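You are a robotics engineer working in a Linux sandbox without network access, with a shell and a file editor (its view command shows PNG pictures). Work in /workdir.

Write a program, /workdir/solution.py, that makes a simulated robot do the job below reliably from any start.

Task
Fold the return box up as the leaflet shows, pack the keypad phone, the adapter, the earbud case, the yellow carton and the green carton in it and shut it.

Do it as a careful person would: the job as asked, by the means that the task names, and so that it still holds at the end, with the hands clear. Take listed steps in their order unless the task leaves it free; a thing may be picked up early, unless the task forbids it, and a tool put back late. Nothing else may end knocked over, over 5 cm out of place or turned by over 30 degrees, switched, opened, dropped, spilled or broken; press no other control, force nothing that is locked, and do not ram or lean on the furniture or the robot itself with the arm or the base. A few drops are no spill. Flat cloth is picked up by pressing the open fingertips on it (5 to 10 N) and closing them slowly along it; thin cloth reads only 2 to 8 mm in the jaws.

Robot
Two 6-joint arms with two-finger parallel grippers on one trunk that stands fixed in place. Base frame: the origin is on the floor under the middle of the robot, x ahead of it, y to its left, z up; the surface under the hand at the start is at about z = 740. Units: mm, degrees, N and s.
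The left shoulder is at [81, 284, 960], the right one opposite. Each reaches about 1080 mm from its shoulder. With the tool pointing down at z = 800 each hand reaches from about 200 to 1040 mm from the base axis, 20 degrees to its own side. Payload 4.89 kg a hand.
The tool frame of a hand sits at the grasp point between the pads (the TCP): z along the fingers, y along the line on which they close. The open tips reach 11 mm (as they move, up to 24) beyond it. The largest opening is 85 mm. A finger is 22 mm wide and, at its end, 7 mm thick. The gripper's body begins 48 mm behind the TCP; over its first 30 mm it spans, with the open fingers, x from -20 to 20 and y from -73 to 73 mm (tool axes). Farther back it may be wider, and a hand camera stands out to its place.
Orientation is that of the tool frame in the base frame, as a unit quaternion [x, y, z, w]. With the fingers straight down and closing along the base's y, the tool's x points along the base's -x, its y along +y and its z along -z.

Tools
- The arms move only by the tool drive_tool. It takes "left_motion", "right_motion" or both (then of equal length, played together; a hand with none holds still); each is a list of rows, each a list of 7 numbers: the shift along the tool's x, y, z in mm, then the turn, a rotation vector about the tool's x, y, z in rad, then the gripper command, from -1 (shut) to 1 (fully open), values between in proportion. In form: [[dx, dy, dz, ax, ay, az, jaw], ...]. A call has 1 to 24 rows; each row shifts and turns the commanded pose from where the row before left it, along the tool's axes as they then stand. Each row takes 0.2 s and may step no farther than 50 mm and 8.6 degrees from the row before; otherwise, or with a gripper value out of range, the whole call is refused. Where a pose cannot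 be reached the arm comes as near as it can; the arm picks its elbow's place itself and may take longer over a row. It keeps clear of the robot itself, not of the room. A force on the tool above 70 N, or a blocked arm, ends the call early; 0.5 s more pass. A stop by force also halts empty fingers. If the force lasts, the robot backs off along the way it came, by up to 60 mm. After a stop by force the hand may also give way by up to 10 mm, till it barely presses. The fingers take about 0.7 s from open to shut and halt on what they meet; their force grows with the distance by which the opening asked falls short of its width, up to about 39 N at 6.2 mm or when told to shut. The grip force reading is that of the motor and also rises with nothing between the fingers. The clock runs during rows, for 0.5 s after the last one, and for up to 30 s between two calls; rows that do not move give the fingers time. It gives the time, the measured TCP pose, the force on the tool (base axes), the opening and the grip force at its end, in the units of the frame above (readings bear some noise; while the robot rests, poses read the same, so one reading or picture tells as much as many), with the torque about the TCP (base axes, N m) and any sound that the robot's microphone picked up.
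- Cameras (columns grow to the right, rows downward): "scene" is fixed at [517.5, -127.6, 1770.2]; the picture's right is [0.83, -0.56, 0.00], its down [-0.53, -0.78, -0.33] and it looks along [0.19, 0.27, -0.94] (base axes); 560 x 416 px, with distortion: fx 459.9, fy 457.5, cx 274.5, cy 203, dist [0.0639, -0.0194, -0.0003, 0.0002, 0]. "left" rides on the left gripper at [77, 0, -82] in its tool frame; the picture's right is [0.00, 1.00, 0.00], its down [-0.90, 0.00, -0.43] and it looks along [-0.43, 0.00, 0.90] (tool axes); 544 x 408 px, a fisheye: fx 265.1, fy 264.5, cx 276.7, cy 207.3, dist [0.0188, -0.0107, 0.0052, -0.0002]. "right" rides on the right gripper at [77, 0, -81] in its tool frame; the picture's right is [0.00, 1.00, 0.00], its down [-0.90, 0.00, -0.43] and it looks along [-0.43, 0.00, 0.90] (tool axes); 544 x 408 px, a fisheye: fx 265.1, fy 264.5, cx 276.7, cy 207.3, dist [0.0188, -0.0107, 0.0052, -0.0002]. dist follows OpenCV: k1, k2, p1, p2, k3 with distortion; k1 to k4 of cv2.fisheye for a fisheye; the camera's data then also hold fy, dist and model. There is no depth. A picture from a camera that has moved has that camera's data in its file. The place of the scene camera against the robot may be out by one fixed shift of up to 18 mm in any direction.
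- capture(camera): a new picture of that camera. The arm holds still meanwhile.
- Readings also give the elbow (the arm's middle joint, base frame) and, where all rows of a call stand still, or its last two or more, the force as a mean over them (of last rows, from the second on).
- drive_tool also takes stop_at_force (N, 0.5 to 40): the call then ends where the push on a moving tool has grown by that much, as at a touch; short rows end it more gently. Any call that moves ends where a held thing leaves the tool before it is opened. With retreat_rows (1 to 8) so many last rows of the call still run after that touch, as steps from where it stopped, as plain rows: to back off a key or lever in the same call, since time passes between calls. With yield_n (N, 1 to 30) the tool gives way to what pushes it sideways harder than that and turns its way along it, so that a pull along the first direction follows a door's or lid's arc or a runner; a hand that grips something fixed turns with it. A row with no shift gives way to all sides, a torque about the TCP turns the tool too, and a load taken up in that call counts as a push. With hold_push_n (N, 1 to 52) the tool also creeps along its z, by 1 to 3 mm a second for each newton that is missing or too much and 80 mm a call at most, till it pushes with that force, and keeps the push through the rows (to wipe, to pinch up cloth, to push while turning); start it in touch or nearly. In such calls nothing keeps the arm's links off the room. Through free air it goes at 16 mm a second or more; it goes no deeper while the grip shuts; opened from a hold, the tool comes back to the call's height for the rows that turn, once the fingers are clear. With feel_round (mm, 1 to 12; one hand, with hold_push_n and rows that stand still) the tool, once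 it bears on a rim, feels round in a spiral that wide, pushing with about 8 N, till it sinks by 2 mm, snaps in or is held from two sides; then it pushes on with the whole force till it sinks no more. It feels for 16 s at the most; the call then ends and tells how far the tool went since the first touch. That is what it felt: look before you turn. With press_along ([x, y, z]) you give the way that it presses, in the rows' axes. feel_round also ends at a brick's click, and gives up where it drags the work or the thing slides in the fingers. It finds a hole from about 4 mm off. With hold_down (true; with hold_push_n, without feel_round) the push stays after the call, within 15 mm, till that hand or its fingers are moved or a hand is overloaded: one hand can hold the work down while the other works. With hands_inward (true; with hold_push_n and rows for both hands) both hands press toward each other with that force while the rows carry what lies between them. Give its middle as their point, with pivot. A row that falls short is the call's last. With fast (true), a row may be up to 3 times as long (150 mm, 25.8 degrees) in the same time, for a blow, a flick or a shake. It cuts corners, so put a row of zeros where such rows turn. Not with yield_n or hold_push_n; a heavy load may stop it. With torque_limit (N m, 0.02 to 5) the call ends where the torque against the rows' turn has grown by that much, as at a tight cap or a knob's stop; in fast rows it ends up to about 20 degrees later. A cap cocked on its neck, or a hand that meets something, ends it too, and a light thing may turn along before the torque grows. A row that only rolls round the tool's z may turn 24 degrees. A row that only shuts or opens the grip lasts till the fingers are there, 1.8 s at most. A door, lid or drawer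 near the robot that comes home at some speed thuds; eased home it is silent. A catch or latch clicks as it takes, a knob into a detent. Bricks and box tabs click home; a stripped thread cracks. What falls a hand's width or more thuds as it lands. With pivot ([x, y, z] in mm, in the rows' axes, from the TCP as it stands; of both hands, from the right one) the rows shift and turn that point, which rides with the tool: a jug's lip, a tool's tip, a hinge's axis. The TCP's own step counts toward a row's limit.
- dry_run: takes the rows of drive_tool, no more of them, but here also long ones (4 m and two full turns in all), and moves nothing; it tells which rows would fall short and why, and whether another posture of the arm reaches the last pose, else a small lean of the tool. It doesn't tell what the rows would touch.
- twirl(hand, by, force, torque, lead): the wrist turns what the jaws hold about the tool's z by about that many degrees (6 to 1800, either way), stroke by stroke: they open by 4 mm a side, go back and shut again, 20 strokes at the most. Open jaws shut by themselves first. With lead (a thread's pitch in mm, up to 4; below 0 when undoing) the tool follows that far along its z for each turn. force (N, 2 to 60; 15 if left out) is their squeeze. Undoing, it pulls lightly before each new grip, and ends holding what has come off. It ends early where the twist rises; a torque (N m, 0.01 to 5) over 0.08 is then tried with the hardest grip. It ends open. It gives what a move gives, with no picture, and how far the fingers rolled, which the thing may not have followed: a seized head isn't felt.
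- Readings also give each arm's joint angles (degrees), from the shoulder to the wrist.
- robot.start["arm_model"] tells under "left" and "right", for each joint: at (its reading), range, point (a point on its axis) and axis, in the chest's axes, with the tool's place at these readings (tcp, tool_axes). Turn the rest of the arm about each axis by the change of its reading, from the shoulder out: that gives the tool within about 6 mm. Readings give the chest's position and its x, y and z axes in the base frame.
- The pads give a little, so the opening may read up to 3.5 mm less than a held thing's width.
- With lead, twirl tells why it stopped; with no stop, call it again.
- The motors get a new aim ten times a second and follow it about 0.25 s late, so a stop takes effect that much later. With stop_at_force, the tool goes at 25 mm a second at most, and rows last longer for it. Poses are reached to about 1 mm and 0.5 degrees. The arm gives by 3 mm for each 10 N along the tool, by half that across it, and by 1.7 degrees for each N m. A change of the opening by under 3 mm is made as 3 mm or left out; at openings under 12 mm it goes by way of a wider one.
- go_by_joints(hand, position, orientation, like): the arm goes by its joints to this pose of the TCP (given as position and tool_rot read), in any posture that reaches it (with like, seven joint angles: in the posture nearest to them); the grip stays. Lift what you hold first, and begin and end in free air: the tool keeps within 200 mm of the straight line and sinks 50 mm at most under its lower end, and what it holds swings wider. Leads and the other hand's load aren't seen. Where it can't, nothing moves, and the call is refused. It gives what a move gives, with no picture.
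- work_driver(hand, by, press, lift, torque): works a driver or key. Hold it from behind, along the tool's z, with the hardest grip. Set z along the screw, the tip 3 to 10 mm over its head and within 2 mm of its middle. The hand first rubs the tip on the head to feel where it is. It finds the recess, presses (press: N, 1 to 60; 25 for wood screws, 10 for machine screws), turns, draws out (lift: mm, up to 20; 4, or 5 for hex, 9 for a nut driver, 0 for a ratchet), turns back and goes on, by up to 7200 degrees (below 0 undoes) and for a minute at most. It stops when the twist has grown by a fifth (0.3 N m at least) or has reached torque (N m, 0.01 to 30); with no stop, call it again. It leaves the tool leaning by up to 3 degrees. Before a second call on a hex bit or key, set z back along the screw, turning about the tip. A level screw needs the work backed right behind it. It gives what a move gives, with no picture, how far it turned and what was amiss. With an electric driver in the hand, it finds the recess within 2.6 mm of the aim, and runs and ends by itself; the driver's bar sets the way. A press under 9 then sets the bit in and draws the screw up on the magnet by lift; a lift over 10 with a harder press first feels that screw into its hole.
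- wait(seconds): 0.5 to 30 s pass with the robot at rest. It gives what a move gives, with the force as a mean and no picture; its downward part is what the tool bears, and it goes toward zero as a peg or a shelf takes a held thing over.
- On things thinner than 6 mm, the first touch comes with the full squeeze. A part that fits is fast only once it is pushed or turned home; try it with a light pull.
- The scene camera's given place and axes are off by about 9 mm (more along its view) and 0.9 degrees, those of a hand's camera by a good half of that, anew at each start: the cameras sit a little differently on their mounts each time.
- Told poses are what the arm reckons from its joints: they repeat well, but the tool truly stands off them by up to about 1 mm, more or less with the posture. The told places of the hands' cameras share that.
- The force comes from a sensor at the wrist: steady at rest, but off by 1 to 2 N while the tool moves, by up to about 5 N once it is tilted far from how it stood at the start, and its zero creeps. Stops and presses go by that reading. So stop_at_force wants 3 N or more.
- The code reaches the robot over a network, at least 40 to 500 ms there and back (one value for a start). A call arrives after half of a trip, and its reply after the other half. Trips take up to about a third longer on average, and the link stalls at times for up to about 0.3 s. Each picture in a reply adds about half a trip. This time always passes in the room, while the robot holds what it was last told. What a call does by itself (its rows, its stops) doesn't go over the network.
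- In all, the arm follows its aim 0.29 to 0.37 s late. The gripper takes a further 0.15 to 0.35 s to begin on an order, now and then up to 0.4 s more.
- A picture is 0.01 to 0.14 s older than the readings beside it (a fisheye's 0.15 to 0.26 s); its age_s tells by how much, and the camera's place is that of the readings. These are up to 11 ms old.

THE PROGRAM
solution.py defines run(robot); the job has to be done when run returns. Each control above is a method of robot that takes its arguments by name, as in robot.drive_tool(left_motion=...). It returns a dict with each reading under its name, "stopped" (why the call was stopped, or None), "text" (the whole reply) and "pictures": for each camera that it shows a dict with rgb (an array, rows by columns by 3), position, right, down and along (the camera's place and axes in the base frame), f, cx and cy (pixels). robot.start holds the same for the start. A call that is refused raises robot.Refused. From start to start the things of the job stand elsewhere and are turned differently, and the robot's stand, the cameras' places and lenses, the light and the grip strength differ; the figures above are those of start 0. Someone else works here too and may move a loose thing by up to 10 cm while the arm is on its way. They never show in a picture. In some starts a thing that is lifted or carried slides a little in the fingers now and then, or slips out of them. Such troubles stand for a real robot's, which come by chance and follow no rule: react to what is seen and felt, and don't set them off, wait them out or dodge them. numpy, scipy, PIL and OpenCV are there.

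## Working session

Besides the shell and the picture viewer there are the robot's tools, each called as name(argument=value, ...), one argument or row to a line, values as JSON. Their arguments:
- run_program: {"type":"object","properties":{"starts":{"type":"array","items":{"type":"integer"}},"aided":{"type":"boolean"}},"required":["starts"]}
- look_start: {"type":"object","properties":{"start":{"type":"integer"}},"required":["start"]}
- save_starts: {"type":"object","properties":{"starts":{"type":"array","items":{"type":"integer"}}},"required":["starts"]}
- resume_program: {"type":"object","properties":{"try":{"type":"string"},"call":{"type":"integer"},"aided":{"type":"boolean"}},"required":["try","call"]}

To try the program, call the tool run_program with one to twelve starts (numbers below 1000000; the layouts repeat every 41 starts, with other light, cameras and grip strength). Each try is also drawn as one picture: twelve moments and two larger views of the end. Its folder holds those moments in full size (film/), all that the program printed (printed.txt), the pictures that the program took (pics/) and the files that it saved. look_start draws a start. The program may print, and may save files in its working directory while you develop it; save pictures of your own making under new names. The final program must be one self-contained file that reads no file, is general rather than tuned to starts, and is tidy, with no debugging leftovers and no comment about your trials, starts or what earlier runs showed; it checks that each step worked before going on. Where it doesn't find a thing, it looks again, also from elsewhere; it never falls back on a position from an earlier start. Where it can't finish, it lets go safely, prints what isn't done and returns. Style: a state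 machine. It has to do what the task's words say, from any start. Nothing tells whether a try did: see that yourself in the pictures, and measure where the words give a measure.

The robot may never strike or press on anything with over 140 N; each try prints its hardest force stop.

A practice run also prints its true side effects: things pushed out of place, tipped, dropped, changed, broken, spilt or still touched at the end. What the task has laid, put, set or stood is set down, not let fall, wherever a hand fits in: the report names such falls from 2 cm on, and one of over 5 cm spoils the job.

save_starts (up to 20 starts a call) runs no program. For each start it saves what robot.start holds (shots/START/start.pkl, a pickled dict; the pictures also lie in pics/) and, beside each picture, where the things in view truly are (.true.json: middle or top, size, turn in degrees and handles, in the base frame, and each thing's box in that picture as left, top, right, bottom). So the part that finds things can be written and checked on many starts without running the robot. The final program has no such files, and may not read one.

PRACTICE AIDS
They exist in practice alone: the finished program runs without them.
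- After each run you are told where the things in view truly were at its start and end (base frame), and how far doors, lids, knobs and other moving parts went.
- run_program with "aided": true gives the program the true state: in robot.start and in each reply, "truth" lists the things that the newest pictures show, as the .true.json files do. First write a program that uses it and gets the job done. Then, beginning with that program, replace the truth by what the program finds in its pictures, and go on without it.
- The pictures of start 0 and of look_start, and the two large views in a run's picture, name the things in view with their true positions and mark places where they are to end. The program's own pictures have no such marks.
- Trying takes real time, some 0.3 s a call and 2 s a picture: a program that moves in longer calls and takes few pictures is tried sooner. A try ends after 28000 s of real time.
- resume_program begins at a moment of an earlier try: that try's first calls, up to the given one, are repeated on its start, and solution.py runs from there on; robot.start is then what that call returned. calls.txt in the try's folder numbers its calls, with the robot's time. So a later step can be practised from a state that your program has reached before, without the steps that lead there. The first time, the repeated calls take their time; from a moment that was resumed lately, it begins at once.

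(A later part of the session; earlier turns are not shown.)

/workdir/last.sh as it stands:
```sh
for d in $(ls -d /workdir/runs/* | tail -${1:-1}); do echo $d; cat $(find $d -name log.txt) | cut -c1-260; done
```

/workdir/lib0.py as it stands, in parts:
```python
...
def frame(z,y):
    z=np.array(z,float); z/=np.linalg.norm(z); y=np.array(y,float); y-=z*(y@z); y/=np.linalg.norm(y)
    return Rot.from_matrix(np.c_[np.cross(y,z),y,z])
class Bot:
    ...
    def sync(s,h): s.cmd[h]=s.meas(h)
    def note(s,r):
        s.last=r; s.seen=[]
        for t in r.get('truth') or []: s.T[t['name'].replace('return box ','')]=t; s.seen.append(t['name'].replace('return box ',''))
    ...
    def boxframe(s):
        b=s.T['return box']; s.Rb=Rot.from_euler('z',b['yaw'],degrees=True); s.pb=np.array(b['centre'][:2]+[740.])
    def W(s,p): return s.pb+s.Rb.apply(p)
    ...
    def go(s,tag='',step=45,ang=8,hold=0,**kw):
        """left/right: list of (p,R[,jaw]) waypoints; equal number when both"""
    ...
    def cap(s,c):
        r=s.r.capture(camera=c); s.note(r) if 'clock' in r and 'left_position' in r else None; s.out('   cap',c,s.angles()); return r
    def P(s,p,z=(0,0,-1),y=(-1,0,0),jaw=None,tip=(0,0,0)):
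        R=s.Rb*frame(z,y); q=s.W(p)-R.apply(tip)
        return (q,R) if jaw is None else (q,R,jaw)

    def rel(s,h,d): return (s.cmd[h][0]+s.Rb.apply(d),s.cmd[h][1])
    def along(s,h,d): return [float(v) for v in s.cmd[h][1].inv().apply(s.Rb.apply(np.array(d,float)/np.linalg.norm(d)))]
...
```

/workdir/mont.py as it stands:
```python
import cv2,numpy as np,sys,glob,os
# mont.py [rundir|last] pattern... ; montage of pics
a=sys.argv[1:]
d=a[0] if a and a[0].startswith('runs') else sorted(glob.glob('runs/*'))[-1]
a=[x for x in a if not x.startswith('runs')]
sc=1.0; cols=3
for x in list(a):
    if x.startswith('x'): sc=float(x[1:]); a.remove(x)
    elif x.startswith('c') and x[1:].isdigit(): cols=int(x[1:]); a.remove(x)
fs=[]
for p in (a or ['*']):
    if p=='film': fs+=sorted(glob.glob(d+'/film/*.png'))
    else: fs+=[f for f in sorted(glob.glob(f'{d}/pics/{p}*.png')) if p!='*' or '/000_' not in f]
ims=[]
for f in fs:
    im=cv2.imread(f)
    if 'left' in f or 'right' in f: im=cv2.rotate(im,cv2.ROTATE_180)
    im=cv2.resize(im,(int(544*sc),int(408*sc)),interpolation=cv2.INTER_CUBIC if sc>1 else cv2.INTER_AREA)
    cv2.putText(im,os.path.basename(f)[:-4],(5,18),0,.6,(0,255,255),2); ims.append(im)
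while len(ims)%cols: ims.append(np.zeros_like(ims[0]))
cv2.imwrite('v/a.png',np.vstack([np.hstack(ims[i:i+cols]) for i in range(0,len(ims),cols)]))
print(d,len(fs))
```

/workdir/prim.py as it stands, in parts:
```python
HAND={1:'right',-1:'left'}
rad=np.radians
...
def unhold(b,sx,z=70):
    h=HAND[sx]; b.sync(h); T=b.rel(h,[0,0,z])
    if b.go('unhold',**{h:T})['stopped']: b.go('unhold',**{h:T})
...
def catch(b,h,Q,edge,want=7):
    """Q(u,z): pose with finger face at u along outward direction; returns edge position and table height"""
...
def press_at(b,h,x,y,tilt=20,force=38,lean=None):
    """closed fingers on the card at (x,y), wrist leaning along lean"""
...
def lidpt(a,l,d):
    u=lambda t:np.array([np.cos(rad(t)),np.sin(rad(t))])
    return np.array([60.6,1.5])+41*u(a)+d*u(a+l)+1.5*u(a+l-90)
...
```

resume_program(
  try="runs/028_start21",
  call=159,
  aided=true,
)

```text
start 21: the program ran to its end; ended at 337 s after 17 calls; force stops 0; side effects: return box lid is still touched; picture: runs/029_start21/film.png
truly, at the start (base frame, mm): return box middle [745.0, 44.0, 741.0], turned -89.0 degrees; keypad phone middle [623.0, -291.0, 748.0], turned 102.0 degrees; return box inside top [747.0, 44.0, 743.0], turned -89.0 degrees; adapter middle [846.0, 409.0, 749.0], turned 136.0 degrees; earbud case middle [931.0, 258.0, 749.0], turned -31.0 degrees; yellow carton middle [855.0, -261.0, 749.0], turned -113.0 degrees; green carton middle [836.0, 336.0, 748.0], turned 110.0 degrees; return box right front ear middle [666.0, -99.0, 741.0], turned to 0.0 degrees (shut 90.0, open 0.0); return box right side middle [748.0, -98.0, 741.0], turned to 0.0 degrees (shut 90.0, open 0.0); return box right back ear middle [829.0, -96.0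, 741.0], turned to 0.0 degrees (shut 90.0, open 0.0); return box inner wall middle [617.0, 42.0, 741.0], turned to -0.0 degrees (shut 90.0, open 0.0); return box wall top middle [640.0, 42.0, 741.0], turned to -0.0 degrees (shut 90.0, open 0.0); return box front wall middle [664.0, 43.0, 741.0], turned to -0.0 degrees (shut 90.0, open 0.0)
truly, at the end (base frame, mm): return box middle [629.0, 44.0, 741.0], turned -92.0 degrees; keypad phone middle [623.0, -291.0, 748.0], turned 102.0 degrees; return box inside top [631.0, 44.0, 743.0], turned -92.0 degrees; adapter middle [846.0, 409.0, 749.0], turned 136.0 degrees; earbud case middle [931.0, 258.0, 749.0], turned -31.0 degrees; yellow carton middle [855.0, -261.0, 749.0], turned -113.0 degrees; green carton middle [836.0, 336.0, 748.0], turned 110.0 degrees; return box lid middle [638.0, 44.0, 804.0], turned to 67.1 degrees (shut 90.0, open 0.0); return box lid flap middle [581.0, 46.0, 810.0], turned to 92.1 degrees (shut 90.0, open 0.0); return box right lid wing middle [625.0, -73.0, 791.0], turned to 89.7 degrees (shut 90.0, open 0.0); return box wall top middle [571.0, 46.0, 783.0], turned to 87.9 degrees (shut 90.0, open 0.0); return box right side middle [624.0, -77.0, 762.0], turned to 90.6 degrees (shut 90.0, open 0.0); return box inner wall middle [575.0, 46.0, 763.0], turned to 91.1 degrees (shut 90.0, open 0.0); return box right back ear middle [682.0, -56.0, 762.0], turned to 89.8 degrees (shut 90.0, open 0.0); return box front wall middle [568.0, 46.0, 762.0], turned to 89.3 degrees (shut 90.0, open 0.0); return box back wall middle [689.0, 42.0, 762.0], turned to 90.5 degrees (shut 90.0, open 0.0)
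truly, parts that move: return box right front ear turns from 90 (shut) to 0 (open) degrees: 0 at the start, 0 to 0 on the way, 0 at the end; return box right side turns from 90 (shut) to 0 (open) degrees: 0 at the start, 0 to 90.6 on the way, 90.6 at the end; return box right back ear turns from 90 (shut) to 0 (open) degrees: 0 at the start, 0 to 93.7 on the way, 89.8 at the end; return box inner wall turns from 90 (shut) to 0 (open) degrees: -0 at the start, -0 to 96.7 on the way, 91.1 at the end; return box wall top turns from 90 (shut) to 0 (open) degrees: -0 at the start, -0 to 87.9 on the way, 87.9 at the end; return box front wall turns from 90 (shut) to 0 (open) degrees: -0 at the start, -0 to 90.1 on the way, 89.3 at the end; return box left back ear turns from 90 (shut) to 0 (open) degrees: 88.7 at the start, 88.6 to 90.1 on the way, 90.1 at the end; return box left side turns from 90 (shut) to 0 (open) degrees: 90.7 at the start, 90.7 to 90.7 on the way, 90.7 at the end
```

```bash
cd /workdir && ./last.sh | grep -v 'touch'; python3 mont.py x1.2 c2 
```

```text
/workdir/runs/029_start21
   cap scene BW=91 FW=89 IW=93 L=57 LF=92 RBE=90 RLW=90 RS=91 WT=86 b0,0,-91
[318.6] push88,62 r:[51.6 -1.8 112.6] F[-0.6 -0.5 1.8] w0 g24 L=58 b0,-1,-91 
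[319.8] push85,70 r:[52.4 -3.0 106.0] F[-0.7 -0.9 1.8] w0 g24 L=62 b0,-1,-91 
[320.9] push82,78 r:[51.9 -4.3 98.1] F[0.2 -0.7 2.4] w0 g24 L=67 b0,-1,-91 
[322.1] push82,82 r:[51.5 -6.1 92.6] F[0.2 0.2 1.8] w0 g23 L=71 b0,-1,-91 
[323.2] push82,86 r:[51.8 -6.7 91.0] F[-1.8 0.6 9.3] w0 g23 L=72 b0,-1,-91 
[324.3] push85,86 r:[51.9 -7.0 90.7] F[-0.1 7.4 17.4] w0 g23  b0,-1,-91 
[325.4] push88,86 r:[51.8 -7.6 90.5] F[-1.1 11.9 24.7] w0 g23 IW=92 RBE=92 b0,-1,-91 
   cap scene  b0,-1,-91
   cap right  b0,-1,-91
[331.3] dwell r:[51.9 -8.1 90.6] F[-0.6 10.0 24.9] w0 g24 IW=91 RBE=94 WT=88 b0,-2,-91 
[332.4] up r:[51.9 -8.4 90.8] F[-0.3 7.8 15.8] w0 g24  b0,-2,-91 
[333.5] up r:[52.3 -10.8 90.9] F[-0.7 2.6 6.4] w0 g23 RBE=93 b1,-5,-92 
[334.6] up r:[52.3 -10.9 92.0] F[-0.6 -0.1 0.9] w0 g24 L=71 RBE=92 b1,-6,-92 
[335.9] up r:[51.8 -9.6 98.0] F[-0.7 0.4 0.3] w0 g23 BW=90 L=67 RBE=90 b1,-7,-92 
   cap scene  b1,-7,-92
   cap right  b1,-7,-92
runs/029_start21 5
```

```bash
cd /workdir && cat >> prim.py <<'EOF'
def horn(b,x=-55,tilt=22,force=20,over=-48.5):
    h='left'; t=rad(tilt)
    Q=lambda zz:b.P((x,over,zz),z=(0,np.sin(t),-np.cos(t)),jaw=-1,tip=(-11,0,24))
    b.go('hold above',**{h:[Q(100),Q(60)]})
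    b.go('hold touch',**{h:Q(40)},stop_at_force=4)
    b.go('hold',**{h:b.cmd[h]},hold=6,hold_push_n=force,hold_down=True,press_along=b.along(h,[0,0,-1]))
def shut(b,x=60):
    h='right'
    Q=lambda p,dz=0:b.P((x,p[0],p[1]+dz),z=(-.35,0,-.93),jaw=-1,tip=(11,-7,24))
    b.go('behind',**{h:[Q((100,160)),Q((190,140)),Q((190,80))]})
    b.go('push',**{h:[Q(lidpt(a,0,111),-15) for a in (45,55,65,75,85)]})
    b.go('push',**{h:[Q(lidpt(90,l,95)) for l in (0,10,20)]+[Q(lidpt(90,l,90)) for l in (30,40,50,60)]})
    for l in (66,70,74,78,82):
        b.go('push',**{h:[Q(lidpt(90,l,90))]})
        if b.last['right_wrist_force'][2]>20: return
    b.cap('scene'); b.cap('left')
    b.sync('left'); b.go('off',left=[b.rel('left',[0,-10,25]),b.rel('left',[-100,-60,60])])
    for l in (85,88,90,92,94):
        b.go('push',**{h:[Q(lidpt(90,l,90))]})
        if b.last['right_wrist_force'][2]>20: break
    b.cap('scene')
    b.go('dwell',**{h:b.cmd[h]},hold=20)
    for i in range(4): b.go('up',**{h:b.rel(h,[0,1,5])})
    b.cap('scene'); b.cap('right')
EOF
cat > e1.py <<'EOF'
def run(robot):
    b=Bot(robot); b.cap('scene'); b.boxframe(); P=b.P
    horn(b)
    b.go('mv',right=b.P((100,100,180),jaw=-1,tip=(0,0,24)))
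    shut(b)
EOF
cat lib0.py prim.py e1.py > solution.py
```

```text
(no output)
```

resume_program(
  try="runs/026_start21",
  call=147,
  aided=true,
)

```text
start 21: the program ran to its end; ended at 336 s after 29 calls; force stops 0; side effects: return box lid is still touched; picture: runs/030_start21/film.png
truly, at the start (base frame, mm): return box middle [745.0, 44.0, 741.0], turned -89.0 degrees; keypad phone middle [623.0, -291.0, 748.0], turned 102.0 degrees; return box inside top [747.0, 44.0, 743.0], turned -89.0 degrees; adapter middle [846.0, 409.0, 749.0], turned 136.0 degrees; earbud case middle [931.0, 258.0, 749.0], turned -31.0 degrees; yellow carton middle [855.0, -261.0, 749.0], turned -113.0 degrees; green carton middle [836.0, 336.0, 748.0], turned 110.0 degrees; return box right front ear middle [666.0, -99.0, 741.0], turned to 0.0 degrees (shut 90.0, open 0.0); return box right side middle [748.0, -98.0, 741.0], turned to 0.0 degrees (shut 90.0, open 0.0); return box right back ear middle [829.0, -96.0, 741.0], turned to 0.0 degrees (shut 90.0, open 0.0); return box inner wall middle [617.0, 42.0, 741.0], turned to -0.0 degrees (shut 90.0, open 0.0); return box wall top middle [640.0, 42.0, 741.0], turned to -0.0 degrees (shut 90.0, open 0.0); return box front wall middle [664.0, 43.0, 741.0], turned to -0.0 degrees (shut 90.0, open 0.0)
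truly, at the end (base frame, mm): return box middle [639.0, 45.0, 741.0], turned -90.0 degrees; keypad phone middle [623.0, -291.0, 748.0], turned 102.0 degrees; adapter middle [846.0, 409.0, 749.0], turned 136.0 degrees; earbud case middle [931.0, 258.0, 749.0], turned -31.0 degrees; yellow carton middle [855.0, -261.0, 749.0], turned -113.0 degrees; green carton middle [836.0, 336.0, 748.0], turned 110.0 degrees; return box lid middle [648.0, 45.0, 792.0], turned to 84.1 degrees (shut 90.0, open 0.0); return box right lid wing middle [642.0, -72.0, 778.0], turned to 89.7 degrees (shut 90.0, open 0.0); return box lid flap middle [593.0, 45.0, 785.0], turned to 98.1 degrees (shut 90.0, open 0.0); return box wall top middle [582.0, 45.0, 783.0], turned to 82.3 degrees (shut 90.0, open 0.0); return box right side middle [638.0, -76.0, 762.0], turned to 90.6 degrees (shut 90.0, open 0.0); return box inner wall middle [585.0, 45.0, 763.0], turned to 96.6 degrees (shut 90.0, open 0.0); return box front wall middle [578.0, 45.0, 762.0], turned to 89.3 degrees (shut 90.0, open 0.0); return box left lid wing middle [644.0, 160.0, 778.0], turned to 98.2 degrees (shut 90.0, open 0.0); return box left side middle [640.0, 166.0, 762.0], turned to 90.7 degrees (shut 90.0, open 0.0)
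truly, parts that move: return box right front ear turns from 90 (shut) to 0 (open) degrees: 0 at the start, 0 to 0 on the way, 0 at the end; return box right side turns from 90 (shut) to 0 (open) degrees: 0 at the start, 0 to 90.6 on the way, 90.6 at the end; return box right back ear turns from 90 (shut) to 0 (open) degrees: 0 at the start, 0 to 90 on the way, 89.8 at the end; return box inner wall turns from 90 (shut) to 0 (open) degrees: -0 at the start, -0 to 96.7 on the way, 96.6 at the end; return box wall top turns from 90 (shut) to 0 (open) degrees: -0 at the start, -0 to 82.3 on the way, 82.3 at the end; return box front wall turns from 90 (shut) to 0 (open) degrees: -0 at the start, -0 to 90.4 on the way, 89.3 at the end; return box left back ear turns from 90 (shut) to 0 (open) degrees: 88.7 at the start, 88.6 to 89 on the way, 89 at the end; return box left side turns from 90 (shut) to 0 (open) degrees: 90.7 at the start, 90.7 to 90.7 on the way, 90.7 at the end
```

```bash
cd /workdir && ./last.sh | grep -v 'touch'; python3 mont.py x1.2 c2 
```

```text
/workdir/runs/030_start21
   cap scene BW=40 FW=89 IW=97 LBE=89 LLW=98 LS=91 RLW=90 WT=82 b0,0,-90
[298.4] hold above l:[-54.6 -67.8 79.1] F[-0.9 -0.5 1.0] w0 g24 LF=92 RBE=90 b0,0,-90 
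[302.4] hold l:[-54.6 -67.3 66.2] F[-2.2 -2.5 20.5] w0 g19 FW=90 b0,0,-90 
[304.4] mv r:[99.7 99.6 204.5] F[0.1 -0.1 -0.4] w0 g23  b0,0,-90 
[306.9] behind r:[61.6 201.2 105.7] F[-0.1 -0.7 -0.5] w0 g23  b1,-0,-90 
[308.9] push r:[62.3 86.3 162.6] F[-0.4 0.1 -0.3] w0 g19 L=6 b1,-0,-90 tilt1 
[311.2] push r:[61.8 -5.6 114.4] F[-1.2 1.1 1.1] w0 g24 L=58 RS=91 b1,-0,-90 
[312.3] push r:[61.8 -9.5 106.9] F[-0.2 1.3 3.1] w0 g24 L=63 b1,-0,-90 
[313.4] push r:[61.9 -12.2 101.0] F[-0.2 2.1 3.5] w0 g23 FW=89 L=67 LF=101 b1,-0,-90 
[314.6] push r:[61.7 -14.5 94.5] F[0.7 0.2 2.0] w0 g23 FW=90 L=72 LF=104 b1,-0,-90 
[315.7] push r:[61.8 -15.7 88.5] F[0.3 -0.7 2.5] w0 g23 L=76 LF=105 b1,-0,-90 
[316.8] push r:[61.7 -16.9 82.6] F[0.1 0.3 3.7] w0 g23 FW=89 L=80 LF=106 b1,-0,-90 
   cap scene  b1,-0,-90
   cap left  b1,-0,-90
   resync left [0.5 0.5 -8.4]
[319.5] off l:[-154.8 -127.1 117.7] F[-0.2 -0.9 1.0] w0 g24 BW=90 LF=98 b1,-0,-90 
[320.6] push r:[61.7 -17.3 77.0] F[-0.6 -1.2 1.4] w0 g23 L=84 b1,-0,-90 
[321.7] push r:[61.4 -18.2 72.3] F[-0.3 -0.8 1.4] w0 g23 BW=91 L=86 b1,-0,-90 
[322.8] push r:[61.6 -18.0 69.6] F[-1.0 -0.7 1.4] w0 g23 L=88 b1,-0,-90 
[323.9] push r:[61.5 -18.4 65.7] F[-1.1 -0.6 1.6] w0 g24 L=91 b1,-0,-90 
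[325.1] push r:[61.8 -18.3 63.4] F[-0.9 -0.5 1.3] w0 g23 L=93 b1,-0,-90 
   cap scene  b1,-0,-90
[330.6] dwell r:[61.8 -18.3 63.4] F[-0.8 -0.5 1.3] w0 g23  b1,-0,-90 
[331.7] up r:[61.7 -17.3 68.0] F[-1.1 -0.9 0.9] w0 g24 BW=89 L=91 b1,-0,-90 
[332.9] up r:[62.1 -16.0 73.1] F[-1.0 -0.9 0.8] w0 g24 BW=88 L=89 b1,-0,-90 
[334.0] up r:[61.4 -15.0 77.6] F[-0.4 -0.7 0.5] w0 g24 BW=86 L=87 b1,-0,-90 
[335.1] up r:[61.9 -14.0 83.2] F[-0.7 -0.4 0.3] w0 g23 L=84 b1,-0,-90 
   cap scene  b1,-0,-90
   cap right  b1,-0,-90
runs/030_start21 6
```

```bash
cd /workdir && cat >> prim.py <<'EOF'
def fold_flat(b,h,hinge,out,L,want,cam=1,top=180,dwell=3):
    hinge=np.array(hinge,float); o=np.array(out,float); r=L-6
    Q=lambda u,z:b.P((*(hinge+u*o),z),y=(cam*o[1],-cam*o[0],0),tip=(-11*cam,0,24),jaw=-1)
    e,z0,c=catch(b,h,Q,L,want); pre=L-c
    def arc(a):
        t=rad(a)
        if a<=90: return Q(L*np.cos(t)+1.5*np.sin(t)-pre*np.interp(a,[0,30,60],[1,.9,0]),z0+min(L*np.sin(t)-.5-a/8*L/40,L*.75))
        return Q(r*np.cos(t)+1.5*np.sin(t),z0+1.5+r*np.sin(t)-1.5*np.cos(t))
    b.go('arc',**{h:[arc(a) for a in (0,2,5,8,12,16,22,30,40,50,60)]})
    b.go('arc',**{h:[arc(a) for a in (75,90,105,120,135,150,160) if a<top]+[arc(top)]},hold=int(dwell*5))
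    T=[arc(a) for a in (150,135,120,100) if a<top]+[Q(8,45)]
    b.go('rel',**{h:T})
def top_hold(b,h,x,tilt=30,force=20):
    t=rad(tilt)
    Q=lambda zz:b.P((x,-52,zz),z=(0,np.sin(t),-np.cos(t)),jaw=-1,tip=(-11,0,24))
    b.go('hold above',**{h:[Q(100),Q(60)]})
    b.go('hold touch',**{h:Q(40)},stop_at_force=4)
    b.go('hold',**{h:b.cmd[h]},hold=6,hold_push_n=force,hold_down=True,press_along=b.along(h,[0,0,-1]))
def back_up(b,sx=1,Yg=168,top=90,dwell=10):
    h=HAND[sx]
    def Q(a,j,dz=0,x=116):
        t=rad(a); u,v=Yg-60.6,20.5; k=rad(a*60/90)
        return b.P((sx*x,60.6+u*np.cos(t)-v*np.sin(t),1.5+u*np.sin(t)+v*np.cos(t)+dz),z=(0,np.sin(k),-np.cos(k)),jaw=j,tip=(0,0,12))
    b.go('above',**{h:[Q(0,-.3,60),Q(0,-.3)]})
    b.go('grip',**{h:Q(0,-1)})
    b.go('raise',**{h:[Q(a,-1) for a in (5,10,20,30,40,50,60,70,80,top)]})
    b.go('dwell',**{h:b.cmd[h]},hold=dwell)
    b.cap('scene')
    b.go('back',**{h:[Q(a,-1) for a in (80,70,60)]})
    b.go('open',**{h:Q(60,-.4)})
    b.go('nudge',**{h:[Q(53,-.4),Q(53,-.4,x=98),Q(53,-.4)]})
    b.go('away',**{h:[b.rel(h,[0,-30,40]),b.rel(h,[0,-30,100])]})
def shut(b,x=50,d=30):
    h='right'
    Q=lambda p,dz=0:b.P((x,p[0],p[1]+dz),z=(-.35,0,-.93),jaw=-1,tip=(11,-7,24))
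    b.go('behind',**{h:[Q((100,190)),Q((185,170)),Q((185,90))]})
    b.go('push',**{h:[Q(lidpt(a,0,111),-15) for a in (55,65,75,85)]})
    b.go('push',**{h:[Q(lidpt(90,l,dd)) for l,dd in ((0,95),(10,80),(20,60),(30,40))]})
    b.go('push',**{h:[Q(lidpt(90,l,dd),-1) for l,dd in ((40,d),(50,d))]})
    b.sync('left'); b.go('off',left=[b.rel('left',[0,-10,25]),b.rel('left',[0,-40,35])])
    b.go('push',**{h:[Q(lidpt(90,l,dd),-2) for l,dd in ((58,d),(65,d))]})
    b.cap('scene'); b.cap('left')
    t=rad(10)
    T=lambda y,z:b.P((-45,y,z),z=(.25,np.sin(t),-np.cos(t)),jaw=-1,tip=(-11,0,24))
    b.go('pre',left=[T(-85,62)])
    for y,z in ((-68,62),(-63,55),(-57,51),(-51,51),(-45,51)):
        b.go('tuck',left=T(y,z))
    b.cap('scene'); b.cap('left')
    for l in (70,75,80,84):
        b.go('push',**{h:[Q(lidpt(90,l,d),-3)]})
        if b.last['right_wrist_force'][2]>25: return
    b.go('off',left=[b.rel('left',[0,-30,10]),b.rel('left',[-100,-60,60])])
    b.go('up',**{h:b.rel(h,[0,0,40])})
    b.cap('scene')
    b.go('over',**{h:Q(lidpt(90,70,90))})
    for l in (80,85,90,93,96):
        b.go('push',**{h:[Q(lidpt(90,l,90))]})
        if b.last['right_wrist_force'][2]>15: break
    b.go('up',**{h:b.rel(h,[0,0,100])})
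    b.note(b.r.wait(seconds=5)); b.cap('scene'); b.cap('right')
EOF
cat > e1.py <<'EOF'
def run(robot):
    b=Bot(robot); b.cap('scene'); b.boxframe(); P=b.P
    press_at(b,'right',15,150,tilt=30,force=50)
    fold_flat(b,'left',(-65,212.6),(0,1),33.4,20,cam=-1,top=108,dwell=0)
    b.cap('scene'); b.boxframe()
    fold_flat(b,'left',(-117.1,165),(-1,0),32.9,11)
    b.cap('scene'); b.boxframe()
    press_at(b,'left',-45,145,tilt=20); unhold(b,1)
    fold_flat(b,'right',(117.1,165),(1,0),32.9,11)
    unhold(b,-1); b.cap('scene'); b.boxframe()
    top_hold(b,'left',-50)
    back_up(b)
    b.cap('scene'); b.boxframe()
    b.go('mv',right=b.P((100,100,190),jaw=-1,tip=(0,0,24)))
    shut(b)
EOF
cat lib0.py prim.py e1.py > solution.py
```

```text
(no output)
```

resume_program(
  try="runs/024_start21",
  call=90,
  aided=true,
)

```text
start 21: the program ran to its end; ended at 321 s after 77 calls; force stops 0; side effects: none; picture: runs/031_start21/film.png
truly, at the start (base frame, mm): return box middle [745.0, 44.0, 741.0], turned -89.0 degrees; keypad phone middle [623.0, -291.0, 748.0], turned 102.0 degrees; return box inside top [747.0, 44.0, 743.0], turned -89.0 degrees; adapter middle [846.0, 409.0, 749.0], turned 136.0 degrees; earbud case middle [931.0, 258.0, 749.0], turned -31.0 degrees; yellow carton middle [855.0, -261.0, 749.0], turned -113.0 degrees; green carton middle [836.0, 336.0, 748.0], turned 110.0 degrees; return box right front ear middle [666.0, -99.0, 741.0], turned to 0.0 degrees (shut 90.0, open 0.0); return box right side middle [748.0, -98.0, 741.0], turned to 0.0 degrees (shut 90.0, open 0.0); return box right back ear middle [829.0, -96.0, 741.0], turned to 0.0 degrees (shut 90.0, open 0.0); return box inner wall middle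 [617.0, 42.0, 741.0], turned to -0.0 degrees (shut 90.0, open 0.0); return box wall top middle [640.0, 42.0, 741.0], turned to -0.0 degrees (shut 90.0, open 0.0); return box front wall middle [664.0, 43.0, 741.0], turned to -0.0 degrees (shut 90.0, open 0.0)
truly, at the end (base frame, mm): return box middle [481.0, 242.0, 69.0], turned -66.0 degrees; keypad phone middle [623.0, -291.0, 748.0], turned 102.0 degrees; return box inside top [479.0, 241.0, 68.0], turned -66.0 degrees; adapter middle [846.0, 409.0, 749.0], turned 136.0 degrees; earbud case middle [931.0, 258.0, 749.0], turned -31.0 degrees; yellow carton middle [855.0, -261.0, 749.0], turned -113.0 degrees; green carton middle [836.0, 336.0, 748.0], turned 110.0 degrees
truly, parts that move: return box right front ear turns from 90 (shut) to 0 (open) degrees: 0 at the start, 0 to 89.6 on the way, 89.5 at the end; return box right side turns from 90 (shut) to 0 (open) degrees: 0 at the start, 0 to 90.7 on the way, 90.7 at the end; return box right back ear turns from 90 (shut) to 0 (open) degrees: 0 at the start, 0 to 91.9 on the way, 89.6 at the end; return box inner wall turns from 90 (shut) to 0 (open) degrees: -0 at the start, -0 to 96.7 on the way, 96.6 at the end; return box wall top turns from 90 (shut) to 0 (open) degrees: -0 at the start, -0 to 82.3 on the way, 82.3 at the end; return box front wall turns from 90 (shut) to 0 (open) degrees: -0 at the start, -0 to 90.6 on the way, 89.3 at the end; return box left lid wing turns from 90 (shut) to 0 (open) degrees: 0 at the start, 0 to 172 on the way, 98.2 at the end; return box left back ear turns from 90 (shut) to 0 (open) degrees: 88.6 at the start, 88.5 to 89 on the way, 88.5 at the end
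```

```bash
cd /workdir && ./last.sh | grep -v 'touch\|above'; python3 mont.py x1.0 c3 | tail -1
```

```text
/workdir/runs/031_start21
   cap scene FW=89 IW=97 LBE=89 LS=91 RBE=90 RFE=90 RS=91 WT=82 b0,0,-89
[189.6] hold r:[20.9 150.2 23.7] F[5.4 -18.3 49.7] w0 g21  b0,0,-89 
[196.6] in l:[-65.6 255.7 25.4] F[1.3 20.2 0.5] w0 g19 LF=2 b0,0,-89 
[199.7] arc l:[-65.6 245.5 49.1] F[0.1 11.9 3.4] w0 g19 LF=45 b0,0,-89 
[201.4] arc l:[-65.8 218.9 57.9] F[-1.7 4.2 9.8] w0 g19 LF=96 b0,0,-89 
[202.8] rel l:[-65.4 231.8 68.7] F[-0.3 -0.5 0.1] w0 g23 LF=48 b0,0,-89 
   cap scene  b0,0,-89
[210.5] in l:[-160.3 165.9 24.0] F[-9.2 -2.1 2.7] w0 g19 LBE=88 b0,0,-89 
[213.6] arc l:[-150.4 165.8 48.3] F[-11.4 -2.0 5.7] w0 g19 LLW=47 b0,0,-89 
[219.2] arc l:[-102.6 165.7 29.9] F[-3.8 -3.4 8.0] w0 g19 LLW=172 b0,0,-89 
[221.1] rel l:[-136.4 165.1 68.5] F[-0.2 -0.1 0.3] w0 g23 LLW=98 b0,0,-89 
   cap scene  b0,0,-89
[229.0] hold l:[-46.6 145.6 25.1] F[-1.1 -10.7 37.2] w0 g23  b0,1,-89 
   resync right [-0.3 2.7 -27.0]
[231.2] unhold r:[18.0 150.8 66.5] F[-1.1 -1.3 -0.3] w0 g21  b0,1,-89 
[238.6] in r:[160.7 165.2 24.0] F[10.9 0.3 2.8] w0 g19  b0,1,-89 
[241.7] arc r:[150.6 165.5 47.8] F[11.8 -2.3 5.8] w0 g19 RLW=48 b0,1,-89 
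[247.2] arc r:[102.5 165.1 30.2] F[4.2 0.9 7.0] w0 g19 RLW=172 b0,1,-89 
[249.1] rel r:[136.4 164.5 68.4] F[0.0 0.3 -0.2] w0 g21 RLW=98 b0,1,-89 
   resync left [0.4 -1.4 -18.2]
[251.4] unhold l:[-45.2 146.5 77.1] F[-0.2 1.1 -1.0] w0 g23  b0,1,-89 
   cap scene  b0,1,-89
[257.9] hold l:[-50.6 -74.0 62.5] F[-3.2 -3.9 20.7] w0 g20 FW=90 b0,1,-89 
[264.3] grip r:[116.5 168.0 34.0] F[1.7 2.0 0.5] w3 g24 RLW=90 b0,1,-89 
[267.2] raise r:[117.6 30.9 117.8] F[3.1 3.8 7.3] w3 g24 FW=91 L=-2 b-0,-1,-90 
[270.3] dwell r:[117.6 30.7 117.7] F[3.0 3.4 7.1] w3 g24  b-0,-1,-90 
   cap scene  b-0,-1,-90
[272.2] back r:[115.6 87.6 115.2] F[-0.1 -3.4 3.8] w3 g23 FW=90 L=11 RLW=91 b-1,1,-89 
[273.8] open r:[116.3 88.0 114.3] F[-1.0 -1.1 1.5] w26 L=0 RLW=90 b-1,1,-89 
[275.3] nudge r:[116.1 101.0 109.7] F[-0.9 -0.7 1.7] w26 RLW=92 b-1,1,-89 
[277.0] away r:[115.5 70.9 210.0] F[-0.8 -1.1 1.3] w26 BW=44 LBE=89 b-1,1,-89 
   cap scene  b-1,1,-89
[279.3] mv r:[100.0 99.6 214.4] F[0.3 0.3 -0.2] w0 g23  b0,0,-89 
[281.6] behind r:[52.5 196.3 115.2] F[-0.8 -1.4 -0.7] w0 g23  b0,0,-89 
[283.4] push r:[52.2 86.2 163.3] F[-0.1 -0.1 -0.8] w0 g19 L=5 b0,0,-89 tilt1 
[285.1] push r:[51.5 53.8 105.8] F[-0.2 2.7 4.9] w0 g23 BW=91 L=24 RBE=91 b0,0,-89 
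[286.4] push r:[51.7 50.5 90.5] F[-0.7 2.1 7.0] w0 g23 L=41 RBE=92 b0,0,-89 
   resync left [0.9 0.7 -7.7]
[287.7] off l:[-50.1 -114.3 89.6] F[-0.3 -0.6 1.1] w0 g24 BW=49 FW=89 L=18 b-24,-85,-111 
[289.1] push r:[51.6 44.8 79.7] F[-0.6 -0.3 0.3] w0 g23 BW=50 b-24,-86,-111 
   cap scene  b-24,-86,-111
   cap left  b-24,-86,-111
[291.6] pre l:[-50.7 -100.1 83.0] F[-0.2 0.0 -0.4] w0 g24  b-25,-87,-111 
[292.7] tuck l:[-50.7 -83.5 82.9] F[-0.5 0.3 -0.6] w0 g23  b-25,-87,-111 
[293.8] tuck l:[-50.0 -78.1 75.9] F[-0.7 0.1 -0.4] w0 g24  b-25,-87,-111 
[294.9] tuck l:[-50.9 -72.3 71.6] F[0.0 0.4 -0.2] w0 g23  b-25,-87,-111 
[296.0] tuck l:[-51.0 -66.6 71.8] F[-0.3 0.1 -0.1] w0 g24  b-25,-87,-111 
[297.1] tuck l:[-50.4 -59.8 71.8] F[-0.6 0.1 -0.9] w0 g24  b-25,-87,-111 
   cap scene  b-25,-87,-111
   cap left  b-25,-87,-111
[299.0] push r:[51.3 44.3 77.0] F[-0.1 -0.3 0.4] w0 g24  b-26,-87,-111 
[300.1] push r:[52.2 42.8 73.9] F[-0.2 -0.4 0.4] w0 g23 BW=51 b-26,-88,-111 
[301.3] push r:[52.1 42.9 72.0] F[-0.5 -0.6 0.1] w0 g24  b-26,-88,-111 
[302.4] push r:[51.8 42.2 69.0] F[0.2 -0.3 -0.2] w0 g24  b-26,-89,-111 
[304.2] off l:[-150.2 -120.9 131.3] F[0.0 1.0 -0.4] w0 g23 RBE=90 b-27,-89,-111 
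[305.4] up r:[51.4 42.4 109.7] F[-0.5 -0.8 -0.4] w0 g24 BW=48 b-27,-89,-111 
   cap scene  b-27,-89,-111
[307.1] over r:[51.3 -12.0 100.2] F[-0.4 -0.6 0.1] w0 g23 LBE=88 b-46,-122,-104 tilt68 
[308.2] push r:[51.8 -16.6 85.2] F[-0.3 -0.3 -0.4] w0 g23  b-201,-154,-66 tilt146 heard: thud
[309.3] push r:[51.4 -17.9 77.8] F[-0.7 0.2 -0.2] w0 g23  b-201,-154,-66 tilt146 
[310.4] push r:[51.1 -18.5 69.6] F[-0.3 -0.2 -0.1] w0 g24  b-201,-154,-66 tilt146 
[311.5] push r:[50.9 -18.5 64.5] F[-0.7 -1.1 -0.1] w0 g24  b-201,-154,-66 tilt146 
[312.6] push r:[50.9 -18.2 60.4] F[-0.6 -0.6 0.2] w0 g23  b-201,-154,-66 tilt146 
[314.2] up r:[51.4 -17.6 160.0] F[-0.4 -0.7 -0.4] w0 g23  b-201,-154,-66 tilt146 
   cap scene  b-201,-154,-66 tilt146
   cap right  b-201,-154,-66 tilt146
runs/031_start21 13
```

```bash
cd /workdir && grep ' 277.0' runs/031_start21/calls.txt; cat >> prim.py <<'EOF'
def shut(b,x=10,xl=-15):
    h='right'; la=rad(20)
    def Q(p,dz=0,t=0,tip=11):
        R=b.Rb*Rot.from_euler('x',-t,degrees=True)*frame((-np.sin(la),0,-np.cos(la)),(-1,0,0))
        return (b.W((x,p[0],p[1]+dz))-R.apply((tip,-7,24)),R,-1)
    b.go('behind',**{h:[Q((100,190)),Q((185,170)),Q((185,85))]})
    b.go('push',**{h:[Q(lidpt(a,0,111),-15) for a in (55,65,75,85)]})
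    b.go('push',**{h:[Q(lidpt(90,l,dd)) for l,dd in ((0,95),(10,90),(20,85),(30,80),(40,80),(50,80),(60,80))]})
    b.go('slide',**{h:[Q(lidpt(90,60,dd),-1,t) for dd,t in ((60,10),(40,20),(25,28),(17,28))]})
    b.go('press',**{h:b.cmd[h]},hold=6,hold_push_n=22,hold_down=True,press_along=b.along(h,[0,0,-1]))
    b.sync('left'); b.go('off',left=[b.rel('left',[0,-15,15]),b.rel('left',[0,-40,25])])
    def turn(a):
        b.sync(h); p,R=b.cmd[h]; c=b.W((x,60.6,42.5)); r=Rot.from_rotvec(b.Rb.apply([rad(a),0,0]))
        b.go('turn',**{h:(c+r.apply(p-c),r*R)},ang=3,hold=2,hold_push_n=22,hold_down=True,press_along=b.along(h,[0,0,-1]))
    turn(5)
    b.cap('scene'); b.cap('left')
    t=rad(12)
    T=lambda y,z:b.P((xl,y,z),z=(.35,np.sin(t),-np.cos(t)),jaw=-1,tip=(-11,7,24))
    b.go('pre',left=[T(-85,62)])
    for y,z in ((-68,62),(-63,55),(-57,51),(-51,51),(-45,51)):
        b.go('tuck',left=T(y,z))
    b.cap('scene'); b.cap('left')
    turn(6); turn(6); turn(5)
    b.go('off',left=[b.rel('left',[0,-30,10]),b.rel('left',[-100,-60,60])])
    turn(8)
    unhold(b,1)
    b.note(b.r.wait(seconds=5)); b.cap('scene'); b.cap('right')
EOF
cat > e1.py <<'EOF'
def run(robot):
    b=Bot(robot); b.cap('scene'); b.boxframe(); P=b.P
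    unhold(b,-1)
    top_hold(b,'left',-20,tilt=42)
    b.go('mv',right=b.P((100,100,190),jaw=-1,tip=(0,0,24)))
    shut(b)
EOF
cat lib0.py prim.py e1.py > solution.py
```

```text
132 277.0 s drive_tool
```

resume_program(
  try="runs/031_start21",
  call=132,
  aided=true,
)

```text
start 21: the program ran to its end; ended at 326 s after 32 calls; force stops 0; side effects: return box lid is still touched; picture: runs/032_start21/film.png
truly, at the start (base frame, mm): return box middle [745.0, 44.0, 741.0], turned -89.0 degrees; keypad phone middle [623.0, -291.0, 748.0], turned 102.0 degrees; return box inside top [747.0, 44.0, 743.0], turned -89.0 degrees; adapter middle [846.0, 409.0, 749.0], turned 136.0 degrees; earbud case middle [931.0, 258.0, 749.0], turned -31.0 degrees; yellow carton middle [855.0, -261.0, 749.0], turned -113.0 degrees; green carton middle [836.0, 336.0, 748.0], turned 110.0 degrees; return box right front ear middle [666.0, -99.0, 741.0], turned to 0.0 degrees (shut 90.0, open 0.0); return box right side middle [748.0, -98.0, 741.0], turned to 0.0 degrees (shut 90.0, open 0.0); return box right back ear middle [829.0, -96.0, 741.0], turned to 0.0 degrees (shut 90.0, open 0.0); return box inner wall middle [617.0, 42.0, 741.0], turned to -0.0 degrees (shut 90.0, open 0.0); return box wall top middle [640.0, 42.0, 741.0], turned to -0.0 degrees (shut 90.0, open 0.0); return box front wall middle [664.0, 43.0, 741.0], turned to -0.0 degrees (shut 90.0, open 0.0)
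truly, at the end (base frame, mm): return box middle [607.0, 44.0, 741.0], turned -90.0 degrees; keypad phone middle [623.0, -291.0, 748.0], turned 102.0 degrees; return box inside top [608.0, 44.0, 743.0], turned -90.0 degrees; adapter middle [846.0, 409.0, 749.0], turned 136.0 degrees; earbud case middle [931.0, 258.0, 749.0], turned -31.0 degrees; yellow carton middle [855.0, -261.0, 749.0], turned -113.0 degrees; green carton middle [836.0, 336.0, 748.0], turned 110.0 degrees; return box lid middle [685.0, 44.0, 829.0], turned to 45.6 degrees (shut 90.0, open 0.0); return box lid flap middle [664.0, 44.0, 893.0], turned to 46.6 degrees (shut 90.0, open 0.0); return box back wall middle [680.0, 44.0, 758.0], turned to 52.3 degrees (shut 90.0, open 0.0); return box right lid wing middle [670.0, -73.0, 829.0], turned to 91.6 degrees (shut 90.0, open 0.0); return box left lid wing middle [669.0, 159.0, 830.0], turned to 98.2 degrees (shut 90.0, open 0.0); return box right back ear middle [664.0, -54.0, 762.0], turned to 89.8 degrees (shut 90.0, open 0.0); return box left side middle [606.0, 165.0, 762.0], turned to 90.7 degrees (shut 90.0, open 0.0); return box wall top middle [549.0, 44.0, 783.0], turned to 82.4 degrees (shut 90.0, open 0.0); return box left back ear middle [664.0, 142.0, 762.0], turned to 88.7 degrees (shut 90.0, open 0.0)
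truly, parts that move: return box right front ear turns from 90 (shut) to 0 (open) degrees: 0 at the start, 0 to 90 on the way, 89.5 at the end; return box right side turns from 90 (shut) to 0 (open) degrees: 0 at the start, 0 to 90.7 on the way, 90.6 at the end; return box right back ear turns from 90 (shut) to 0 (open) degrees: 0 at the start, 0 to 90.3 on the way, 89.8 at the end; return box inner wall turns from 90 (shut) to 0 (open) degrees: -0 at the start, -0 to 96.7 on the way, 96.5 at the end; return box wall top turns from 90 (shut) to 0 (open) degrees: -0 at the start, -0 to 82.4 on the way, 82.4 at the end; return box front wall turns from 90 (shut) to 0 (open) degrees: -0 at the start, -0 to 90.6 on the way, 89.3 at the end; return box left lid wing turns from 90 (shut) to 0 (open) degrees: 0 at the start, 0 to 172 on the way, 98.2 at the end; return box left back ear turns from 90 (shut) to 0 (open) degrees: 88.6 at the start, 88.5 to 90 on the way, 88.7 at the end
```

```bash
cd /workdir && ./last.sh | grep -v 'touch\|above'; python3 mont.py x1.0 c3 | tail -1
```

```text
/workdir/runs/032_start21
   cap scene BW=44 FW=90 IW=97 LBE=89 LS=91 LF=48 RBE=90 RFE=90 RLW=92 WT=82 b0,0,-89
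   resync left [0.6 -0.3 -8.6]
[278.7] unhold l:[-49.4 -74.4 123.6] F[-0.4 -0.9 0.4] w0 g24 FW=89 b0,0,-89 
[284.1] hold l:[-19.8 -77.0 59.8] F[-3.2 -5.5 18.8] w0 g19 FW=91 b0,0,-89 
[286.1] mv r:[100.1 100.3 213.9] F[-0.1 0.5 0.2] w0 g23  b0,1,-89 
[288.5] behind r:[11.4 196.4 110.5] F[-0.4 -0.6 0.0] w0 g24 LLW=98 b0,1,-89 
[290.2] push r:[12.1 87.0 162.8] F[-0.3 0.1 -0.9] w0 g19 BW=81 L=5 b0,1,-89 
[292.5] push r:[11.8 4.3 109.5] F[0.2 1.3 1.3] w0 g23 BW=91 L=58 b0,1,-89 
[294.6] slide r:[12.2 69.1 71.3] F[-0.9 0.9 4.1] w0 g23 LBE=90 L=47 b0,1,-89 
[297.0] press r:[11.7 70.6 65.0] F[0.4 -0.0 21.5] w0 g24 L=60 b0,1,-89 
   resync left [1.9 0.1 -7.6]
[298.3] off l:[-19.9 -115.5 76.3] F[-0.8 -0.7 1.1] w0 g23 FW=89 IW=96 b0,1,-89 
[300.0] turn r:[11.9 69.6 65.0] F[-0.5 1.6 22.6] w0 g23 L=65 b0,1,-89 
   cap scene  b0,1,-89
   cap left  b0,1,-89
[302.8] pre l:[-16.3 -101.8 83.6] F[-0.4 0.5 -0.9] w0 g23 L=66 b0,1,-89 
[303.9] tuck l:[-16.3 -84.7 84.1] F[-0.2 0.0 -0.3] w0 g24  b0,1,-89 
[305.0] tuck l:[-16.2 -80.1 77.6] F[0.3 -2.1 0.3] w0 g19 BW=90 LF=60 b0,1,-89 
[306.1] tuck l:[-16.2 -74.3 72.9] F[-0.2 -3.4 0.0] w0 g18 L=65 LF=74 b0,1,-89 
[307.2] tuck l:[-16.3 -69.0 72.9] F[-0.7 -4.3 -0.7] w0 g19 L=64 LF=84 b0,1,-89 
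[308.3] tuck l:[-16.3 -62.7 72.8] F[-1.2 -4.6 -0.4] w0 g20 BW=89 L=63 LF=95 b0,1,-89 
   cap scene  b0,1,-89
   cap left  b0,1,-89
[311.0] turn r:[12.0 68.5 67.5] F[-0.1 5.0 24.7] w0 g23 BW=90 L=62 LF=96 b0,1,-89 
[312.9] turn r:[12.1 66.1 69.2] F[0.1 6.3 23.0] w0 g23 BW=91 L=61 LF=97 b0,1,-89 
[314.6] turn r:[12.0 64.2 70.4] F[1.3 5.9 23.6] w0 g23  b0,1,-89 
[316.4] off l:[-116.5 -121.4 132.9] F[-0.5 0.7 -0.5] w0 g24 L=82 LF=53 b0,1,-89 
[318.3] turn r:[11.8 59.1 67.8] F[0.6 1.6 23.3] w0 g23 L=83 LF=47 b0,1,-89 
   resync right [-2.5 0.8 -11.9]
[319.6] unhold r:[11.0 56.6 125.9] F[-0.3 -0.2 -0.2] w0 g24 BW=52 L=46 b-1,-31,-90 
   cap scene  b-1,-31,-90
   cap right  b-1,-31,-90
runs/032_start21 7
```

```bash
cd /workdir && grep ' 292.5' runs/032_start21/calls.txt; cat >> prim.py <<'EOF'
def shut2(b,x=5,xl=0,d=40):
    h='right'; la=rad(22)
    def Q(p,dz=0,t=0,tip=11):
        R=b.Rb*Rot.from_euler('x',-t,degrees=True)*frame((-np.sin(la),0,-np.cos(la)),(-1,0,0))
        return (b.W((x,p[0],p[1]+dz))-R.apply((tip,-7,24)),R,-1)
    b.go('slide',**{h:[Q(lidpt(90,l,dd),dz,t) for l,dd,dz,t in ((60,60,-1,5),(62,d,-3,12))]})
    b.sync('left'); b.go('off',left=[b.rel('left',[0,-15,15]),b.rel('left',[0,-40,25])])
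    b.go('down',**{h:Q(lidpt(90,67,d),-3,12)})
    b.cap('scene'); b.cap('left')
    t=rad(4)
    T=lambda y,z:b.P((xl,y,z),z=(.4,np.sin(t),-.92),jaw=-1,tip=(-11,7,24))
    b.go('pre',left=[T(-85,61)])
    for y,z in ((-68,61),(-62,54),(-56,49),(-50,48),(-43,48)):
        b.go('tuck',left=T(y,z))
    b.cap('scene'); b.cap('left')
    for dz in (-6,-10,-14,-18,-22):
        b.go('down',**{h:Q(lidpt(90,67,d),dz,12)})
    b.go('off',left=[b.rel('left',[0,-30,10]),b.rel('left',[-100,-60,60])])
    b.go('up',**{h:b.rel(h,[0,0,10])})
    b.go('up',**{h:b.rel(h,[0,0,10])})
    b.go('up',**{h:b.rel(h,[0,0,30])})
    b.go('over',**{h:Q(lidpt(90,70,90))})
    for l in (80,85,90,93,96):
        b.go('push',**{h:[Q(lidpt(90,l,90))]})
        if b.last['right_wrist_force'][2]>15: break
    b.go('up',**{h:b.rel(h,[0,0,100])})
    b.note(b.r.wait(seconds=5)); b.cap('scene'); b.cap('right')
EOF
cat > e1.py <<'EOF'
def run(robot):
    b=Bot(robot); b.cap('scene'); b.boxframe(); P=b.P
    shut2(b)
EOF
cat lib0.py prim.py e1.py > solution.py
```

```text
141 292.5 s drive_tool
```

resume_program(
  try="runs/032_start21",
  call=141,
  aided=true,
)

```text
start 21: the program ran to its end; ended at 332 s after 33 calls; force stops 0; side effects: none; picture: runs/033_start21/film.png
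truly, at the start (base frame, mm): return box middle [745.0, 44.0, 741.0], turned -89.0 degrees; keypad phone middle [623.0, -291.0, 748.0], turned 102.0 degrees; return box inside top [747.0, 44.0, 743.0], turned -89.0 degrees; adapter middle [846.0, 409.0, 749.0], turned 136.0 degrees; earbud case middle [931.0, 258.0, 749.0], turned -31.0 degrees; yellow carton middle [855.0, -261.0, 749.0], turned -113.0 degrees; green carton middle [836.0, 336.0, 748.0], turned 110.0 degrees; return box right front ear middle [666.0, -99.0, 741.0], turned to 0.0 degrees (shut 90.0, open 0.0); return box right side middle [748.0, -98.0, 741.0], turned to 0.0 degrees (shut 90.0, open 0.0); return box right back ear middle [829.0, -96.0, 741.0], turned to 0.0 degrees (shut 90.0, open 0.0); return box inner wall middle [617.0, 42.0, 741.0], turned to -0.0 degrees (shut 90.0, open 0.0); return box wall top middle [640.0, 42.0, 741.0], turned to -0.0 degrees (shut 90.0, open 0.0); return box front wall middle [664.0, 43.0, 741.0], turned to -0.0 degrees (shut 90.0, open 0.0)
truly, at the end (base frame, mm): return box middle [640.0, 44.0, 741.0], turned -89.0 degrees; keypad phone middle [623.0, -291.0, 748.0], turned 102.0 degrees; return box inside top [641.0, 44.0, 743.0], turned -89.0 degrees; adapter middle [846.0, 409.0, 749.0], turned 136.0 degrees; earbud case middle [931.0, 258.0, 749.0], turned -31.0 degrees; yellow carton middle [855.0, -261.0, 749.0], turned -113.0 degrees; green carton middle [836.0, 336.0, 748.0], turned 110.0 degrees; return box wall top middle [582.0, 43.0, 783.0], turned to 82.6 degrees (shut 90.0, open 0.0); return box lid middle [647.0, 44.0, 779.0], turned to 96.2 degrees (shut 90.0, open 0.0); return box inner wall middle [586.0, 43.0, 763.0], turned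 to 96.3 degrees (shut 90.0, open 0.0); return box lid flap middle [590.0, 43.0, 760.0], turned to 83.2 degrees (shut 90.0, open 0.0); return box front wall middle [579.0, 43.0, 762.0], turned to 89.3 degrees (shut 90.0, open 0.0); return box back wall middle [701.0, 45.0, 762.0], turned to 87.2 degrees (shut 90.0, open 0.0); return box left side middle [637.0, 165.0, 762.0], turned to 90.7 degrees (shut 90.0, open 0.0); return box left lid wing middle [643.0, 159.0, 764.0], turned to 97.2 degrees (shut 90.0, open 0.0); return box right lid wing middle [647.0, -73.0, 764.0], turned to 91.6 degrees (shut 90.0, open 0.0)
truly, parts that move: return box right front ear turns from 90 (shut) to 0 (open) degrees: 0 at the start, 0 to 0 on the way, 0 at the end; return box right side turns from 90 (shut) to 0 (open) degrees: 0 at the start, 0 to 90.7 on the way, 90.6 at the end; return box right back ear turns from 90 (shut) to 0 (open) degrees: 0 at the start, 0 to 90.1 on the way, 89.4 at the end; return box inner wall turns from 90 (shut) to 0 (open) degrees: -0 at the start, -0 to 96.5 on the way, 96.3 at the end; return box wall top turns from 90 (shut) to 0 (open) degrees: -0 at the start, -0 to 82.6 on the way, 82.6 at the end; return box front wall turns from 90 (shut) to 0 (open) degrees: -0 at the start, -0 to 90.6 on the way, 89.3 at the end; return box left side turns from 90 (shut) to 0 (open) degrees: 90.7 at the start, 90.7 to 90.7 on the way, 90.7 at the end; return box right lid wing turns from 90 (shut) to 0 (open) degrees: 91.6 at the start, 91.6 to 91.6 on the way, 91.6 at the end
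```

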